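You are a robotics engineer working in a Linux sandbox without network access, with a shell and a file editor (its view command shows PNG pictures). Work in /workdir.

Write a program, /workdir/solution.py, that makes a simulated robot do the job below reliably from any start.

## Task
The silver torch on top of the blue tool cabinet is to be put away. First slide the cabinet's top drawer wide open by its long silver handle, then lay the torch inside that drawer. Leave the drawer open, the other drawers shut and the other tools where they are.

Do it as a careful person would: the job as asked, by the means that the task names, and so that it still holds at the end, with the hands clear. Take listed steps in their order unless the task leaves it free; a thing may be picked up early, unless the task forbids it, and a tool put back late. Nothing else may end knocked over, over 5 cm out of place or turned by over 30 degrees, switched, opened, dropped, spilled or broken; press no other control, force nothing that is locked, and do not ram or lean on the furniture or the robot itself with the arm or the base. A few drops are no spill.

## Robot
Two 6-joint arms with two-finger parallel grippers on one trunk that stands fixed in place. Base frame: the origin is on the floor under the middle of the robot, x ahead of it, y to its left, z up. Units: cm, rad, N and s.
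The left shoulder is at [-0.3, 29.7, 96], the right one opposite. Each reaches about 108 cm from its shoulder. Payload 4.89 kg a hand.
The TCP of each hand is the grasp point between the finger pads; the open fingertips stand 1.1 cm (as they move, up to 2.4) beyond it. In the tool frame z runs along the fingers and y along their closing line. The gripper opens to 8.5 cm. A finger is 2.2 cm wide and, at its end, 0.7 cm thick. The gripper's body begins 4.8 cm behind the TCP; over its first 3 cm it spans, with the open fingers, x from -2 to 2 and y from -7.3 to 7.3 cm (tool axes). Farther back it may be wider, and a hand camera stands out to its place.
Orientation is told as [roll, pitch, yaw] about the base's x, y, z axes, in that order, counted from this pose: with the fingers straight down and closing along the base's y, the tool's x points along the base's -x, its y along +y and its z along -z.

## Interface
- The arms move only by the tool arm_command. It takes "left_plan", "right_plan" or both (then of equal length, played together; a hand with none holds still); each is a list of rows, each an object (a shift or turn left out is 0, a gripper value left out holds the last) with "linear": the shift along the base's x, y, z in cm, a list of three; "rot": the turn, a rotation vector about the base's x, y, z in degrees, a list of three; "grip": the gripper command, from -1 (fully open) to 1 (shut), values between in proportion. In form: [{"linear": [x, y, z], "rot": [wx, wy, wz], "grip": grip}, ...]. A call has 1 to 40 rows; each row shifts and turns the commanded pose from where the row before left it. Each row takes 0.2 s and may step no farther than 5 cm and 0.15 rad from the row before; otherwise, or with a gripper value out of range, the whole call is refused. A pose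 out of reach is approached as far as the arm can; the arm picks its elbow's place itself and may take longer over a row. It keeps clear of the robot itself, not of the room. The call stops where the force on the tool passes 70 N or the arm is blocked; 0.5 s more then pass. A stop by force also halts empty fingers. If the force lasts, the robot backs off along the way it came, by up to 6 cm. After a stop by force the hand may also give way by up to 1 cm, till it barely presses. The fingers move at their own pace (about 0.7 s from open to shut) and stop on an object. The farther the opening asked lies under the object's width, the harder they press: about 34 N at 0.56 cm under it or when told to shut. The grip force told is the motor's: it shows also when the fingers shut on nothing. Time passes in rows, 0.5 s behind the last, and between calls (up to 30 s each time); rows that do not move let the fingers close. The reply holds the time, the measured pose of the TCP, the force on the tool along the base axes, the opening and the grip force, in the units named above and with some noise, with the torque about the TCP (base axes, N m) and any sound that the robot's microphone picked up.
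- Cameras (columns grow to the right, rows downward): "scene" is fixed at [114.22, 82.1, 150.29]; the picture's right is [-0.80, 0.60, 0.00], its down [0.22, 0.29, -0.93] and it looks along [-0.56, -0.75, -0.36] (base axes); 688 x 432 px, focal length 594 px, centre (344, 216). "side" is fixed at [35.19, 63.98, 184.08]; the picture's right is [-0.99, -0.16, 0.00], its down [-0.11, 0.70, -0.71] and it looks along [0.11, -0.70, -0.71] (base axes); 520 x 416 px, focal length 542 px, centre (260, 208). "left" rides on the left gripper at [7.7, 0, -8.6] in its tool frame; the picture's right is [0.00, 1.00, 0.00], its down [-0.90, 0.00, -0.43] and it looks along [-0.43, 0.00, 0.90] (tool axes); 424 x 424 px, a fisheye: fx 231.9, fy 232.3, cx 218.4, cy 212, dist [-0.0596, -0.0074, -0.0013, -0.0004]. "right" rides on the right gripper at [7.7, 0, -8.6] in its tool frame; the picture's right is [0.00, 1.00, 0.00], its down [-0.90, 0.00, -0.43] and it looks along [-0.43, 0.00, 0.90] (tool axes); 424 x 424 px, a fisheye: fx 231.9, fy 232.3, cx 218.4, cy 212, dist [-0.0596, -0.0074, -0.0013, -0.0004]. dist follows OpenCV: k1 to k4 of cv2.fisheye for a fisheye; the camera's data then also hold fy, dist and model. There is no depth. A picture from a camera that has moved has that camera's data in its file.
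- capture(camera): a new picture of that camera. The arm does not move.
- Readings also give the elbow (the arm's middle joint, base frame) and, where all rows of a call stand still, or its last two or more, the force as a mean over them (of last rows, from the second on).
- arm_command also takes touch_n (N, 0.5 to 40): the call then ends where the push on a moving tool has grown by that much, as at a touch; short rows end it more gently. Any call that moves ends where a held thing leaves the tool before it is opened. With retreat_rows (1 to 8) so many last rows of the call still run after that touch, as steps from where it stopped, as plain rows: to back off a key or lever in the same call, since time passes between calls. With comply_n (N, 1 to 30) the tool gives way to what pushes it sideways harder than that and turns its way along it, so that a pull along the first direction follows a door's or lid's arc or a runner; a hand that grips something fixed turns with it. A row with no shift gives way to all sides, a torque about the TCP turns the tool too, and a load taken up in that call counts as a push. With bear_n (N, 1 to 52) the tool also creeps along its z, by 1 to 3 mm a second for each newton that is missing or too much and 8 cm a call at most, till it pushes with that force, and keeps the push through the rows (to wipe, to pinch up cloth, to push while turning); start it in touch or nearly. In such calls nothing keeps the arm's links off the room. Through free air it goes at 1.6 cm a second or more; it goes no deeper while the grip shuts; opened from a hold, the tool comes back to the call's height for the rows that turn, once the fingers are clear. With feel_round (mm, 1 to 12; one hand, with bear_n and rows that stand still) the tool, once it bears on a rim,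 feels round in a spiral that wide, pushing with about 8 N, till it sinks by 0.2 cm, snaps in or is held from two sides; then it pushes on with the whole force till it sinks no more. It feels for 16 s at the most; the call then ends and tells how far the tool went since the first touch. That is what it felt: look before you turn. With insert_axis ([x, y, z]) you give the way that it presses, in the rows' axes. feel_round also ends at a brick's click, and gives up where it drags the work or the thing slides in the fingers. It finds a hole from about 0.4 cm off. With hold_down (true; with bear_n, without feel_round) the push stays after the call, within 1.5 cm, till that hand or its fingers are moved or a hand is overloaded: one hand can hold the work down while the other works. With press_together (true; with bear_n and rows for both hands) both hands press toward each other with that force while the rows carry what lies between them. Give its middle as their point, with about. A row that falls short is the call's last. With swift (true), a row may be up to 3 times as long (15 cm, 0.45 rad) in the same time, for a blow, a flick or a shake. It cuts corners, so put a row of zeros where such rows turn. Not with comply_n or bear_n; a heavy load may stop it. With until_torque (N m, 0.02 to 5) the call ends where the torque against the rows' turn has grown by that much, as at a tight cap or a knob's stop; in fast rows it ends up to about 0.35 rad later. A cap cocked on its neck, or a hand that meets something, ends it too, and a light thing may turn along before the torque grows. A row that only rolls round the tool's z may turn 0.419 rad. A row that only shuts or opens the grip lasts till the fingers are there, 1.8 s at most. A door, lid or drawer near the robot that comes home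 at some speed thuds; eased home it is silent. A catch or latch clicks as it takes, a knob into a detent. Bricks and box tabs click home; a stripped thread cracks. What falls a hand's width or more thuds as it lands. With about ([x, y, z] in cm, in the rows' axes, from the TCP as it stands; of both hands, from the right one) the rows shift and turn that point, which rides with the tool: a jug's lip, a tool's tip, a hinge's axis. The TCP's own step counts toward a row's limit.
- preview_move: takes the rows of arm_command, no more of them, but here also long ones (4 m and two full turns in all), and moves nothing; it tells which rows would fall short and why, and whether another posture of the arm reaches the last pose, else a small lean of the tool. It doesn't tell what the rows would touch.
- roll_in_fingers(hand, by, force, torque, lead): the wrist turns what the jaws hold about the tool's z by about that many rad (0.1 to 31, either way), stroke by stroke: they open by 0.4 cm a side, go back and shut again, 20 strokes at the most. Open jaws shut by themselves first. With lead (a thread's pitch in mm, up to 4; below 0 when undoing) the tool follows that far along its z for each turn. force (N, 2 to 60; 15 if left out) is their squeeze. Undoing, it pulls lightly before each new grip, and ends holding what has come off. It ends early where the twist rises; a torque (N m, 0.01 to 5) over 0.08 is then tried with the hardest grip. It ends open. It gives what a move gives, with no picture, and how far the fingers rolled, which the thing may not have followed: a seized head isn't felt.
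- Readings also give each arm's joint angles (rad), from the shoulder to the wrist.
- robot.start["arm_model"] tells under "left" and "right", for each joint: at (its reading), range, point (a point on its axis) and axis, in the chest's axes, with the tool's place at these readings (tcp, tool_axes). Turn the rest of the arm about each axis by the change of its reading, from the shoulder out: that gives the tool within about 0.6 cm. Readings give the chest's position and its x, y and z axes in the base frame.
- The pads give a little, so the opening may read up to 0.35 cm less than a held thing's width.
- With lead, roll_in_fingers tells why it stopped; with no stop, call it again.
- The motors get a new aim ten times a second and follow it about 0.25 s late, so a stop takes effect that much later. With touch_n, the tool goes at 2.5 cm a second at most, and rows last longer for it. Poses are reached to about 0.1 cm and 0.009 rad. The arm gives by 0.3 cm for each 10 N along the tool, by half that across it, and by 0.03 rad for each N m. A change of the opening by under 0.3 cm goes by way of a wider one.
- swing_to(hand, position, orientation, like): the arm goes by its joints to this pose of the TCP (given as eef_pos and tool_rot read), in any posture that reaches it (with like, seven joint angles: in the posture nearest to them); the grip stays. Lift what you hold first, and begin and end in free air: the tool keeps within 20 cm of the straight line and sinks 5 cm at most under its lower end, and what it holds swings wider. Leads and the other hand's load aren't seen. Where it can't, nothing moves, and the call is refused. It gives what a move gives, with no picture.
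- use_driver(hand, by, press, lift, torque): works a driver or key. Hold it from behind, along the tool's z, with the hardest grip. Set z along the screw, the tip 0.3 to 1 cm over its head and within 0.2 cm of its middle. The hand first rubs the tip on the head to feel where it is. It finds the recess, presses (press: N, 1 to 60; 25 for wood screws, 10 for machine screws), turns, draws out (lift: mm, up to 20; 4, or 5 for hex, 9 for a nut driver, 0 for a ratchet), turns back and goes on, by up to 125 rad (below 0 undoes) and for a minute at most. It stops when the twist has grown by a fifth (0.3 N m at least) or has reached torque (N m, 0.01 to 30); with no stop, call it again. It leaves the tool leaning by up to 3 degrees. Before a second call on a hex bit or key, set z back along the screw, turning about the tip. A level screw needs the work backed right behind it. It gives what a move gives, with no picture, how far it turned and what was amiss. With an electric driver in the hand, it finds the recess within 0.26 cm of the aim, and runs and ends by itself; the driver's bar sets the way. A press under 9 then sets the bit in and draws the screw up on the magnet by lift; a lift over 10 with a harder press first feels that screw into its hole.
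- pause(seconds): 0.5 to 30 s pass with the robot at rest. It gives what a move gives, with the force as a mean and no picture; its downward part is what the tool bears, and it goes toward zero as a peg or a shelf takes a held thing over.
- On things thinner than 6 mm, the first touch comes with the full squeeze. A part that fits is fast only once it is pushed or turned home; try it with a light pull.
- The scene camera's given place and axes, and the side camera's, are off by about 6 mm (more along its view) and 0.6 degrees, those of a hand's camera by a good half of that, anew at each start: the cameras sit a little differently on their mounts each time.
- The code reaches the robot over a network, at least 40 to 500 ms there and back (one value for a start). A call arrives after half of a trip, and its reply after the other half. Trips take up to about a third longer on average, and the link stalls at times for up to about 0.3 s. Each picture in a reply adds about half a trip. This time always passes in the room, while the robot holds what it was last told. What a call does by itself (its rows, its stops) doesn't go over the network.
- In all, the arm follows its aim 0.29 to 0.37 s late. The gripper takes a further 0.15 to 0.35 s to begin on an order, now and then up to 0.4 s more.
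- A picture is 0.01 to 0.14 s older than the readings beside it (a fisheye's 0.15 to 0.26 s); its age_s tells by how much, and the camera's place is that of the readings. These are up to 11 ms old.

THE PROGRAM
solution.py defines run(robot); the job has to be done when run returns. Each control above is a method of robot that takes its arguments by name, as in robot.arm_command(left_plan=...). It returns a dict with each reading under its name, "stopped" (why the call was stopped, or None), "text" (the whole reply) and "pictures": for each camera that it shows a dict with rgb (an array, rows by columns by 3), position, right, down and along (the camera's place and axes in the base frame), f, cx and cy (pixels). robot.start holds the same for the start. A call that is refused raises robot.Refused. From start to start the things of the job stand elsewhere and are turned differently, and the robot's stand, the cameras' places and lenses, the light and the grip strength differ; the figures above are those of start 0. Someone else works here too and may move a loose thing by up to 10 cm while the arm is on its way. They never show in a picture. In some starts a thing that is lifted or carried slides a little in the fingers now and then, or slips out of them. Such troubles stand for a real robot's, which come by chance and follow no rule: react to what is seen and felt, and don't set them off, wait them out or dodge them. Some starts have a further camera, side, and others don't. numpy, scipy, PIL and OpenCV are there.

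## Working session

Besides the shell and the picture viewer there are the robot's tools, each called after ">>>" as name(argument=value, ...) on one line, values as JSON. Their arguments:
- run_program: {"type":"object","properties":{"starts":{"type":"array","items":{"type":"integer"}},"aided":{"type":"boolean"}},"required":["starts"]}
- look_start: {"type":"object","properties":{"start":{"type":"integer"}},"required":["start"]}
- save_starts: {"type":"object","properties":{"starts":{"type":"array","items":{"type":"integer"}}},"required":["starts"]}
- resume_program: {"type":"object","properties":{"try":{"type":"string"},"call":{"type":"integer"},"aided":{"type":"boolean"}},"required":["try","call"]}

Start 0 reads:
time_s: 0.0
left_eef_pos: [37.23, 10.93, 125.82]
left_tool_rot: [0.0, 0.0, 0.0]
left_ft_force: [0.1, 0.3, 0.3]
left_moment: [0.03, 0.01, 0.02]
left_opening: 8.51
left_finger_force: 0.1
left_joint angles: [0.475, -0.127, 0.0, 1.389, 1.264, 1.571, 0.475]
left_elbow: [1.22, 44.18, 138.1]
right_eef_pos: [48.91, -27.32, 123.81]
right_tool_rot: [0.0, 0.0, 0.0]
right_ft_force: [-0.8, 0.7, -0.1]
right_moment: [-0.03, 0.01, -0.04]
right_opening: 8.49
right_finger_force: 0.1
right_joint angles: [0.03, -0.11, 0.0, 1.428, 1.319, 1.571, 0.028]
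right_elbow: [1.31, -41.13, 138.06]
chest position: [0.0, 0.01, 96.0]
chest axes: [[1.0, 0.0004, 0.0], [-0.0004, 1.0, 0.0], [0.0, 0.0, 1.0]]
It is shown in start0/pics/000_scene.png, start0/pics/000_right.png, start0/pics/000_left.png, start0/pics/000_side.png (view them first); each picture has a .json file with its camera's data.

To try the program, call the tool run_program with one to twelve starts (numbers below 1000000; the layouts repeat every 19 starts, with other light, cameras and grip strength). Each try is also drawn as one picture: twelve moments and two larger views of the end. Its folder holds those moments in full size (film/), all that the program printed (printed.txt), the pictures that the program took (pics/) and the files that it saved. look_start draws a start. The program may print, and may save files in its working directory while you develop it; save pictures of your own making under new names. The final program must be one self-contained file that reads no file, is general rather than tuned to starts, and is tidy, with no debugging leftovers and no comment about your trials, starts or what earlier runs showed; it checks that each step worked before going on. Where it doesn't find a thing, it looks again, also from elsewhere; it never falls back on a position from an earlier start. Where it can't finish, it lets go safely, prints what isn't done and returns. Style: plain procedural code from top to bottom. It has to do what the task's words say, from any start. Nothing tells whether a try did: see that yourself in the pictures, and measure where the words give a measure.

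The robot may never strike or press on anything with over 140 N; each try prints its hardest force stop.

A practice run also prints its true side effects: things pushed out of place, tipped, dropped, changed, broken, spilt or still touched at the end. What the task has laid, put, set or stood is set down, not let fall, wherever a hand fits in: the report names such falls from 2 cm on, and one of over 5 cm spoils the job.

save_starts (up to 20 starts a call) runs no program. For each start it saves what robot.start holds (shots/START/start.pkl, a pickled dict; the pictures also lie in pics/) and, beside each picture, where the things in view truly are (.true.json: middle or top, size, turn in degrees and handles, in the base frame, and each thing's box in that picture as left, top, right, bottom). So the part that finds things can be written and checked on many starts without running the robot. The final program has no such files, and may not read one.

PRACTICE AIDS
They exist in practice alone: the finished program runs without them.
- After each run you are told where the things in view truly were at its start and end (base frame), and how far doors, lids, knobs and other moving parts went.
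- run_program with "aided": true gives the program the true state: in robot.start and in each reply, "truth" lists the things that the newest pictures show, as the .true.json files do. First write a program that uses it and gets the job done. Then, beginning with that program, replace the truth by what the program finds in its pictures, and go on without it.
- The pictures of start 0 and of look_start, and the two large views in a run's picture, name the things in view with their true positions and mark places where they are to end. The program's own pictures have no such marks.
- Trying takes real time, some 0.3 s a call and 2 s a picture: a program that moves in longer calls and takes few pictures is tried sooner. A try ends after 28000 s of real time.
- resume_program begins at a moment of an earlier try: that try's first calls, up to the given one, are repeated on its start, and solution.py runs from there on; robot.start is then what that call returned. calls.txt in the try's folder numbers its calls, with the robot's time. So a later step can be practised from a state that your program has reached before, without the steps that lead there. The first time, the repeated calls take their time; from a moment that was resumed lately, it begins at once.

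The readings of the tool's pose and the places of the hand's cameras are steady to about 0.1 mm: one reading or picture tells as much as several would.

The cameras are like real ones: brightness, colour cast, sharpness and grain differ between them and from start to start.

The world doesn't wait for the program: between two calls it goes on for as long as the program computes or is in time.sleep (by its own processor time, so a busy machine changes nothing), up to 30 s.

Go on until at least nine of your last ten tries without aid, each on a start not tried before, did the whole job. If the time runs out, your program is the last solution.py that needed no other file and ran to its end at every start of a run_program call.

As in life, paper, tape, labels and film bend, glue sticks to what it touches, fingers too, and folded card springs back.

```bash
cd /workdir; ls -laR . | head -60; for f in start0/pics/*.json; do echo $f; cat $f; echo; done; nproc; python3 -c "import cv2, scipy, numpy; print(cv2.__version__, scipy.__version__, numpy.__version__)"; pip list 2>/dev/null | head -80
```

```text
.:
total 16
drwxr-xr-x  4 agent agent 4096 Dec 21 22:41 .
drwxr-xr-x 22 root  root  4096 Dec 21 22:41 ..
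drwxr-xr-x  2 agent agent 4096 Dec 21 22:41 pics
drwxr-xr-x  3 agent agent 4096 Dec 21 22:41 start0

./pics:
total 8
drwxr-xr-x 2 agent agent 4096 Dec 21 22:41 .
drwxr-xr-x 4 agent agent 4096 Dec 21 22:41 ..

./start0:
total 12
drwxr-xr-x 3 agent agent 4096 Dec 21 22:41 .
drwxr-xr-x 4 agent agent 4096 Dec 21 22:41 ..
drwxr-xr-x 2 agent agent 4096 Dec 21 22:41 pics

./start0/pics:
total 1184
drwxr-xr-x 2 agent agent   4096 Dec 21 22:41 .
drwxr-xr-x 3 agent agent   4096 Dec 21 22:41 ..
-rw-r--r-- 1 agent agent    269 Jan  1  1970 000_left.json
-rw-r--r-- 1 agent agent 229391 Jan  1  1970 000_left.png
-rw-r--r-- 1 agent agent    273 Jan  1  1970 000_right.json
-rw-r--r-- 1 agent agent 228216 Jan  1  1970 000_right.png
-rw-r--r-- 1 agent agent    195 Jan  1  1970 000_scene.json
-rw-r--r-- 1 agent agent 389080 Jan  1  1970 000_scene.png
-rw-r--r-- 1 agent agent    196 Jan  1  1970 000_side.json
-rw-r--r-- 1 agent agent 333867 Jan  1  1970 000_side.png
start0/pics/000_left.json
{"position": [29.56, 10.9, 134.4], "right": [-0.0016, 1.0, -0.0001], "down": [0.903, 0.0014, 0.4296], "along": [0.4296, 0.0005, -0.903], "f": 231.9, "cx": 218.4, "cy": 212.0, "fy": 232.3, "dist": [-0.0596, -0.0074, -0.0013, -0.0004], "model": "fisheye", "age_s": 0.175}
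start0/pics/000_right.json
{"position": [41.25, -27.32, 132.5], "right": [-0.0018, 1.0, -0.0004], "down": [0.9028, 0.0018, 0.4301], "along": [0.4301, 0.0004, -0.9028], "f": 231.9, "cx": 218.4, "cy": 212.0, "fy": 232.3, "dist": [-0.0596, -0.0074, -0.0013, -0.0004], "model": "fisheye", "age_s": 0.208}
start0/pics/000_scene.json
{"position": [114.22, 82.1, 150.29], "right": [-0.8032, 0.5957, 0.0], "down": [0.2159, 0.2911, -0.932], "along": [-0.5552, -0.7486, -0.3624], "f": 593.5, "cx": 344.0, "cy": 216.0, "age_s": 0.108}
start0/pics/000_side.json
{"position": [35.19, 63.98, 184.08], "right": [-0.9879, -0.1553, 0.0], "down": [-0.1101, 0.7003, -0.7053], "along": [0.1095, -0.6968, -0.7089], "f": 541.9, "cx": 260.0, "cy": 208.0, "age_s": 0.12}
2
4.12.0 1.16.1 2.3.5
```

View /workdir/start0/pics/000_scene.png

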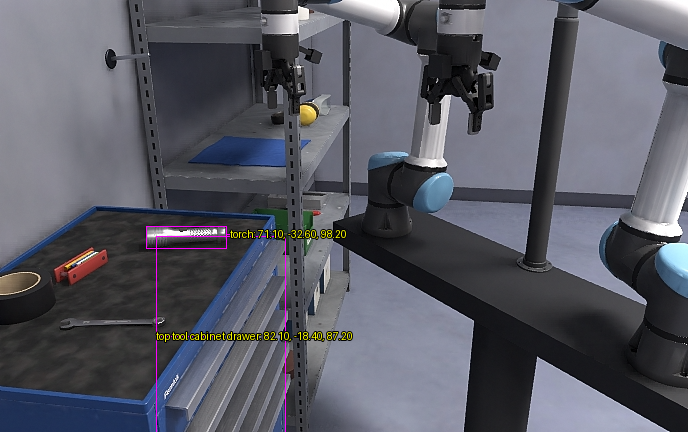

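View /workdir/start0/pics/000_right.png

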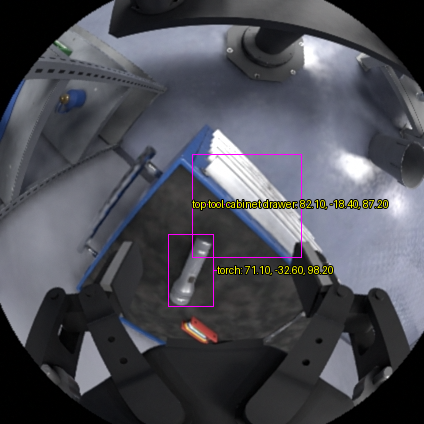

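View /workdir/start0/pics/000_left.png

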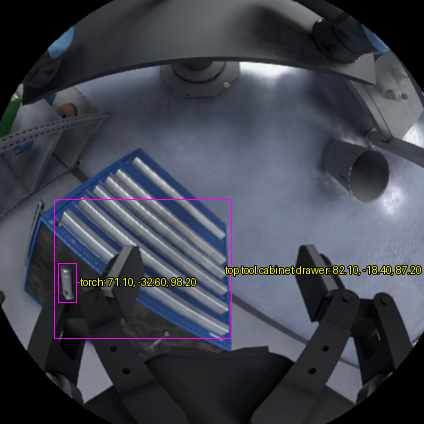

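View /workdir/start0/pics/000_side.png

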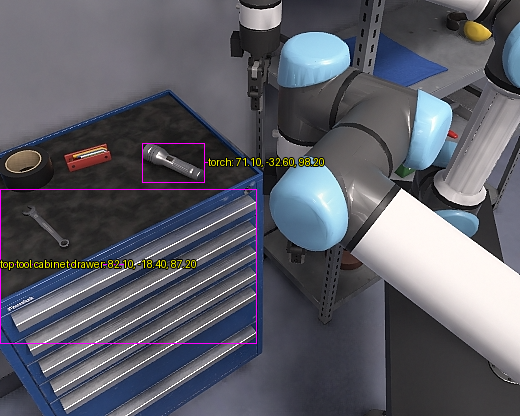

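>>> save_starts(starts=[0,1,2,3,4,5,6,7,8,9,10,11,12,13,14,15,16,17,18])

```text
shots/0: start.pkl, pics/000_scene.true.json, pics/000_right.true.json, pics/000_left.true.json, pics/000_side.true.json
shots/1: start.pkl, pics/000_scene.true.json, pics/000_right.true.json, pics/000_left.true.json, pics/000_side.true.json
shots/2: start.pkl, pics/000_scene.true.json, pics/000_right.true.json, pics/000_left.true.json, pics/000_side.true.json
shots/3: start.pkl, pics/000_scene.true.json, pics/000_right.true.json, pics/000_left.true.json, pics/000_side.true.json
shots/4: start.pkl, pics/000_scene.true.json, pics/000_right.true.json, pics/000_left.true.json, pics/000_side.true.json
shots/5: start.pkl, pics/000_scene.true.json, pics/000_right.true.json, pics/000_left.true.json, pics/000_side.true.json
shots/6: start.pkl, pics/000_scene.true.json, pics/000_right.true.json, pics/000_left.true.json, pics/000_side.true.json
shots/7: start.pkl, pics/000_scene.true.json, pics/000_right.true.json, pics/000_left.true.json, pics/000_side.true.json
shots/8: start.pkl, pics/000_scene.true.json, pics/000_right.true.json, pics/000_left.true.json, pics/000_side.true.json
shots/9: start.pkl, pics/000_scene.true.json, pics/000_right.true.json, pics/000_left.true.json, pics/000_side.true.json
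shots/10: start.pkl, pics/000_scene.true.json, pics/000_right.true.json, pics/000_left.true.json, pics/000_side.true.json
shots/11: start.pkl, pics/000_scene.true.json, pics/000_right.true.json, pics/000_left.true.json, pics/000_side.true.json
shots/12: start.pkl, pics/000_scene.true.json, pics/000_right.true.json, pics/000_left.true.json, pics/000_side.true.json
shots/13: start.pkl, pics/000_scene.true.json, pics/000_right.true.json, pics/000_left.true.json, pics/000_side.true.json
shots/14: start.pkl, pics/000_scene.true.json, pics/000_right.true.json, pics/000_left.true.json, pics/000_side.true.json
shots/15: start.pkl, pics/000_scene.true.json, pics/000_right.true.json, pics/000_left.true.json, pics/000_side.true.json
shots/16: start.pkl, pics/000_scene.true.json, pics/000_right.true.json, pics/000_left.true.json, pics/000_side.true.json
shots/17: start.pkl, pics/000_scene.true.json, pics/000_right.true.json, pics/000_left.true.json, pics/000_side.true.json
shots/18: start.pkl, pics/000_scene.true.json, pics/000_right.true.json, pics/000_left.true.json, pics/000_side.true.json
```

```bash
cd /workdir; ls -R shots/0 shots/1; for f in shots/0/pics/*.true.json; do echo $f; cat $f; echo; done; python3 -c "
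import pickle
s=pickle.load(open('shots/0/start.pkl','rb'))
for k,v in s.items():
    if k=='pictures':
        for c,p in v.items(): print(c,{a:(b if a!='rgb' else b.shape) for a,b in p.items()})
    else: print(k,':',v)
"
```

```text
shots/0:
pics
start.pkl

shots/0/pics:
000_left.json
000_left.png
000_left.true.json
000_right.json
000_right.png
000_right.true.json
000_scene.json
000_scene.png
000_scene.true.json
000_side.json
000_side.png
000_side.true.json

shots/1:
pics
start.pkl

shots/1/pics:
000_left.json
000_left.png
000_left.true.json
000_right.json
000_right.png
000_right.true.json
000_scene.json
000_scene.png
000_scene.true.json
000_side.json
000_side.png
000_side.true.json
shots/0/pics/000_left.true.json
{"time_s": 0.0, "things": [{"name": "top tool cabinet drawer", "centre": [82.1, -18.4, 87.2], "handles": [[70.6, -6.9, 91.2]], "moves": "slides", "axis": [-0.71, 0.71, 0.0], "now": 0.0, "shut_open": [0.0, 37.5], "box": [54, 199, 231, 338]}, {"name": "torch", "centre": [71.1, -32.6, 98.2], "size": [16.7, 4.4, 4.4], "yaw": -23.0, "tilt": 0, "foot_top_z": [96.0, 100.4], "handles": [[68.9, -31.7, 97.8]], "box": [58, 263, 76, 302]}]}
shots/0/pics/000_right.true.json
{"time_s": 0.0, "things": [{"name": "top tool cabinet drawer", "centre": [82.1, -18.4, 87.2], "handles": [[70.6, -6.9, 91.2]], "moves": "slides", "axis": [-0.71, 0.71, 0.0], "now": 0.0, "shut_open": [0.0, 37.5], "box": [192, 154, 301, 257]}, {"name": "torch", "centre": [71.1, -32.6, 98.2], "size": [16.7, 4.4, 4.4], "yaw": -23.0, "tilt": 0, "foot_top_z": [96.0, 100.4], "handles": [[68.9, -31.7, 97.8]], "box": [168, 234, 213, 306]}]}
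shots/0/pics/000_scene.true.json
{"time_s": 0.0, "things": [{"name": "top tool cabinet drawer", "centre": [82.1, -18.4, 87.2], "handles": [[70.6, -6.9, 91.2]], "moves": "slides", "axis": [-0.71, 0.71, 0.0], "now": 0.0, "shut_open": [0.0, 37.5], "box": [156, 236, 285, 432]}, {"name": "torch", "centre": [71.1, -32.6, 98.2], "size": [16.7, 4.4, 4.4], "yaw": -23.0, "tilt": 0, "foot_top_z": [96.0, 100.4], "handles": [[68.9, -31.7, 97.8]], "box": [146, 226, 226, 248]}]}
shots/0/pics/000_side.true.json
{"time_s": 0.0, "things": [{"name": "top tool cabinet drawer", "centre": [82.1, -18.4, 87.2], "handles": [[70.6, -6.9, 91.2]], "moves": "slides", "axis": [-0.71, 0.71, 0.0], "now": 0.0, "shut_open": [0.0, 37.5], "box": [0, 189, 256, 343]}, {"name": "torch", "centre": [71.1, -32.6, 98.2], "size": [16.7, 4.4, 4.4], "yaw": -23.0, "tilt": 0, "foot_top_z": [96.0, 100.4], "handles": [[68.9, -31.7, 97.8]], "box": [142, 143, 204, 182]}]}
stopped : None
text : time_s: 0.0
left_eef_pos: [37.23, 10.93, 125.82]
left_tool_rot: [0.0, 0.0, 0.0]
left_ft_force: [0.1, 0.3, 0.3]
left_moment: [0.03, 0.01, 0.02]
left_opening: 8.51
left_finger_force: 0.1
left_joint angles: [0.475, -0.127, 0.0, 1.389, 1.264, 1.571, 0.475]
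left_elbow: [1.22, 44.18, 138.1]
right_eef_pos: [48.91, -27.32, 123.81]
right_tool_rot: [0.0, 0.0, 0.0]
right_ft_force: [-0.8, 0.7, -0.1]
right_moment: [-0.03, 0.01, -0.04]
right_opening: 8.49
right_finger_force: 0.1
right_joint angles: [0.03, -0.11, 0.0, 1.428, 1.319, 1.571, 0.028]
right_elbow: [1.31, -41.13, 138.06]
chest position: [0.0, 0.01, 96.0]
chest axes: [[1.0, 0.0004, 0.0], [-0.0004, 1.0, 0.0], [0.0, 0.0, 1.0]]
time_s : 0.0
left_eef_pos : [37.23, 10.93, 125.82]
left_tool_rot : [0.0, 0.0, 0.0]
left_ft_force : [0.1, 0.3, 0.3]
left_moment : [0.03, 0.01, 0.02]
left_opening : 8.51
left_finger_force : 0.1
left_joint angles : [0.475, -0.127, 0.0, 1.389, 1.264, 1.571, 0.475]
left_elbow : [1.22, 44.18, 138.1]
right_eef_pos : [48.91, -27.32, 123.81]
right_tool_rot : [0.0, 0.0, 0.0]
right_ft_force : [-0.8, 0.7, -0.1]
right_moment : [-0.03, 0.01, -0.04]
right_opening : 8.49
right_finger_force : 0.1
right_joint angles : [0.03, -0.11, 0.0, 1.428, 1.319, 1.571, 0.028]
right_elbow : [1.31, -41.13, 138.06]
chest position : [0.0, 0.01, 96.0]
chest axes : [[1.0, 0.0004, 0.0], [-0.0004, 1.0, 0.0], [0.0, 0.0, 1.0]]
scene {'position': array([114.22,  82.1 , 150.29]), 'right': array([-0.8032,  0.5957,  0.    ]), 'down': array([ 0.2159,  0.2911, -0.932 ]), 'along': array([-0.5552, -0.7486, -0.3624]), 'f': 593.5, 'cx': 344.0, 'cy': 216.0, 'age_s': 0.108, 'rgb': (432, 688, 3)}
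right {'position': array([ 41.25, -27.32, 132.5 ]), 'right': array([-1.8e-03,  1.0e+00, -4.0e-04]), 'down': array([0.9028, 0.0018, 0.4301]), 'along': array([ 4.301e-01,  4.000e-04, -9.028e-01]), 'f': 231.9, 'cx': 218.4, 'cy': 212.0, 'fy': 232.3, 'dist': array([-0.0596, -0.0074, -0.0013, -0.0004]), 'model': 'fisheye', 'age_s': 0.208, 'rgb': (424, 424, 3)}
left {'position': array([ 29.56,  10.9 , 134.4 ]), 'right': array([-1.6e-03,  1.0e+00, -1.0e-04]), 'down': array([0.903 , 0.0014, 0.4296]), 'along': array([ 4.296e-01,  5.000e-04, -9.030e-01]), 'f': 231.9, 'cx': 218.4, 'cy': 212.0, 'fy': 232.3, 'dist': array([-0.0596, -0.0074, -0.0013, -0.0004]), 'model': 'fisheye', 'age_s': 0.175, 'rgb': (424, 424, 3)}
side {'position': array([ 35.19,  63.98, 184.08]), 'right': array([-0.9879, -0.1553,  0.    ]), 'down': array([-0.1101,  0.7003, -0.7053]), 'along': array([ 0.1095, -0.6968, -0.7089]), 'f': 541.9, 'cx': 260.0, 'cy': 208.0, 'age_s': 0.12, 'rgb': (416, 520, 3)}
arm_model : {'left': {'at': [0.47421, -0.12654, 0.0, 1.38998, 1.26327, 1.5708, 0.47456], 'range': [[-2.96706, 2.96706], [-1.65806, 1.95477], [0.0, 0.0], [0.03491, 2.86234], [-1.15192, 4.76475], [-2.96706, 2.96706], [-3.05433, 3.05433]], 'point': [[6.0, 42.0, 0.0], [-0.3, 29.72, 0.0], [-0.3, 29.72, 0.0], [0.91, 43.83, 42.16], [34.15, 26.77, 54.02], [28.35, 15.47, 54.02], [37.25, 10.9, 44.02]], 'axis': [[0.0, 0.0, -1.0], [0.4566, 0.8897, 0.0], [0.0, 0.0, 0.0], [0.4566, 0.8897, 0.0], [-0.4566, -0.8897, 0.0], [0.8897, -0.4566, -0.0001], [0.0001, 0.0, 1.0]], 'slides': [False, False, False, False, False, False, False], 'tcp': [37.24, 10.9, 29.82], 'tool_axes': [[-1.0, -0.0004, 0.0001], [-0.0004, 1.0, 0.0], [-0.0001, 0.0, -1.0]]}, 'right': {'at': [0.02915, -0.10961, 0.0, 1.42855, 1.31895, 1.5708, 0.02862], 'range': [[-2.96706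, 2.96706], [-1.65806, 1.95477], [0.0, 0.0], [0.03491, 2.86234], [-1.15192, 4.76475], [-2.96706, 2.96706], [-3.05433, 3.05433]], 'point': [[6.0, -42.0, 0.0], [5.6, -28.21, 0.0], [5.6, -28.21, 0.0], [1.34, -41.44, 42.25], [39.28, -40.33, 52.01], [38.91, -27.63, 52.01], [48.91, -27.34, 42.01]], 'axis': [[0.0, 0.0, 1.0], [-0.0291, 0.9996, 0.0], [0.0, 0.0, 0.0], [-0.0291, 0.9996, 0.0], [0.0291, -0.9996, 0.0], [-0.9996, -0.0291, 0.0], [0.0, -0.0001, -1.0]], 'slides': [False, False, False, False, False, False, False], 'tcp': [48.91, -27.34, 27.81], 'tool_axes': [[-1.0, -0.0004, 0.0], [-0.0004, 1.0, -0.0001], [0.0, -0.0001, -1.0]]}}
```

```bash
cd /workdir; mkdir -p dev; cat > dev/summ.py <<'E'
import pickle,json,glob,sys,numpy as np
from PIL import Image, ImageDraw
ids=[int(a) for a in sys.argv[1:]] or range(19)
for i in ids:
    s=pickle.load(open(f'shots/{i}/start.pkl','rb'))
    th={}
    for f in glob.glob(f'shots/{i}/pics/*.true.json'):
        for t in json.load(open(f))['things']: th[t['name']]=t
    print(i,list(s['pictures']),'L',s['left_eef_pos'],s['left_tool_rot'],'R',s['right_eef_pos'],s['right_tool_rot'],s['chest position'])
    for t in th.values():
        t=dict(t);t.pop('box');
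        if 'axis' in t: t['ang']=round(np.degrees(np.arctan2(-t['axis'][1],-t['axis'][0])),1)
        print('    ',t)
    p=s['pictures']['scene']; print('    scene',p['position'],p['along'],p['f'],p['rgb'].shape, s['pictures']['left']['rgb'].shape,s['pictures']['left']['f'])
E
python3 dev/summ.py
python3 - <<'E'
from PIL import Image, ImageDraw
import pickle
for cam,W,H in (('scene',480,320),('right',380,380),('left',380,380)):
    im=Image.new('RGB',(W*(4 if cam=='scene' else 5),H*(5 if cam=='scene' else 4)))
    n=4 if cam=='scene' else 5
    for i in range(19):
        s=pickle.load(open(f'shots/{i}/start.pkl','rb'))
        a=Image.fromarray(s['pictures'][cam]['rgb']); a.thumbnail((W,H)); ImageDraw.Draw(a).text((5,5),str(i),fill='yellow')
        im.paste(a,((i%n)*W,(i//n)*H))
    im.save(f'dev/all_{cam}.png')
E
```

```text
0 ['scene', 'right', 'left', 'side'] L [37.23, 10.93, 125.82] [0.0, 0.0, 0.0] R [48.91, -27.32, 123.81] [0.0, 0.0, 0.0] [0.0, 0.01, 96.0]
     {'name': 'top tool cabinet drawer', 'centre': [82.1, -18.4, 87.2], 'handles': [[70.6, -6.9, 91.2]], 'moves': 'slides', 'axis': [-0.71, 0.71, 0.0], 'now': 0.0, 'shut_open': [0.0, 37.5], 'ang': np.float64(-45.0)}
     {'name': 'torch', 'centre': [71.1, -32.6, 98.2], 'size': [16.7, 4.4, 4.4], 'yaw': -23.0, 'tilt': 0, 'foot_top_z': [96.0, 100.4], 'handles': [[68.9, -31.7, 97.8]]}
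    scene [114.22  82.1  150.29] [-0.5552 -0.7486 -0.3624] 593.5 (432, 688, 3) (424, 424, 3) 231.9
1 ['scene', 'right', 'left', 'side'] L [38.04, 7.79, 128.49] [0.0, 0.0, 0.0] R [48.7, -27.77, 124.25] [0.0, 0.0, 0.002] [0.0, 0.0, 96.01]
     {'name': 'top tool cabinet drawer', 'centre': [82.1, -18.4, 87.2], 'handles': [[70.6, -6.9, 91.2]], 'moves': 'slides', 'axis': [-0.71, 0.71, 0.0], 'now': 0.0, 'shut_open': [0.0, 37.5], 'ang': np.float64(-45.0)}
     {'name': 'torch', 'centre': [76.6, -45.6, 98.2], 'size': [16.7, 4.4, 4.4], 'yaw': -157.0, 'tilt': 0, 'foot_top_z': [96.0, 100.4], 'handles': [[78.7, -44.6, 97.8]]}
    scene [130.38  76.68 133.97] [-0.6529 -0.7236 -0.2239] 593.5 (432, 688, 3) (424, 424, 3) 231.9
2 ['scene', 'right', 'left', 'side'] L [45.94, 11.67, 121.22] [0.0, 0.0, 0.0] R [34.33, -18.1, 128.81] [0.0, 0.0, 0.0] [0.0, -0.01, 96.0]
     {'name': 'top tool cabinet drawer', 'centre': [85.6, -14.9, 87.2], 'handles': [[74.1, -3.4, 91.2]], 'moves': 'slides', 'axis': [-0.71, 0.71, 0.0], 'now': 0.0, 'shut_open': [0.0, 37.5], 'ang': np.float64(-45.0)}
     {'name': 'torch', 'centre': [90.2, -45.3, 98.2], 'size': [16.7, 4.4, 4.4], 'yaw': -88.0, 'tilt': 0, 'foot_top_z': [96.0, 100.4], 'handles': [[90.1, -42.9, 97.8]]}
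    scene [132.81  71.04 150.8 ] [-0.616  -0.6973 -0.3664] 593.5 (432, 688, 3) (424, 424, 3) 231.9
3 ['scene', 'right', 'left', 'side'] L [45.13, 14.55, 121.71] [0.0, 0.0, 0.0] R [46.02, -32.01, 124.61] [0.0, 0.0, 0.002] [-0.02, -0.02, 96.01]
     {'name': 'top tool cabinet drawer', 'centre': [82.1, -18.4, 87.2], 'handles': [[70.6, -6.9, 91.2]], 'moves': 'slides', 'axis': [-0.71, 0.71, 0.0], 'now': 0.0, 'shut_open': [0.0, 37.5], 'ang': np.float64(-45.0)}
     {'name': 'torch', 'centre': [73.9, -36.7, 98.2], 'size': [16.7, 4.4, 4.4], 'yaw': -125.0, 'tilt': 0, 'foot_top_z': [96.0, 100.4], 'handles': [[75.2, -34.7, 97.8]]}Traceback (most recent call last):
  File "/workdir/dev/summ.py", line 11, in <module>
    t=dict(t);t.pop('box');
              ~~~~~^^^^^^^
KeyError: 'box'
```

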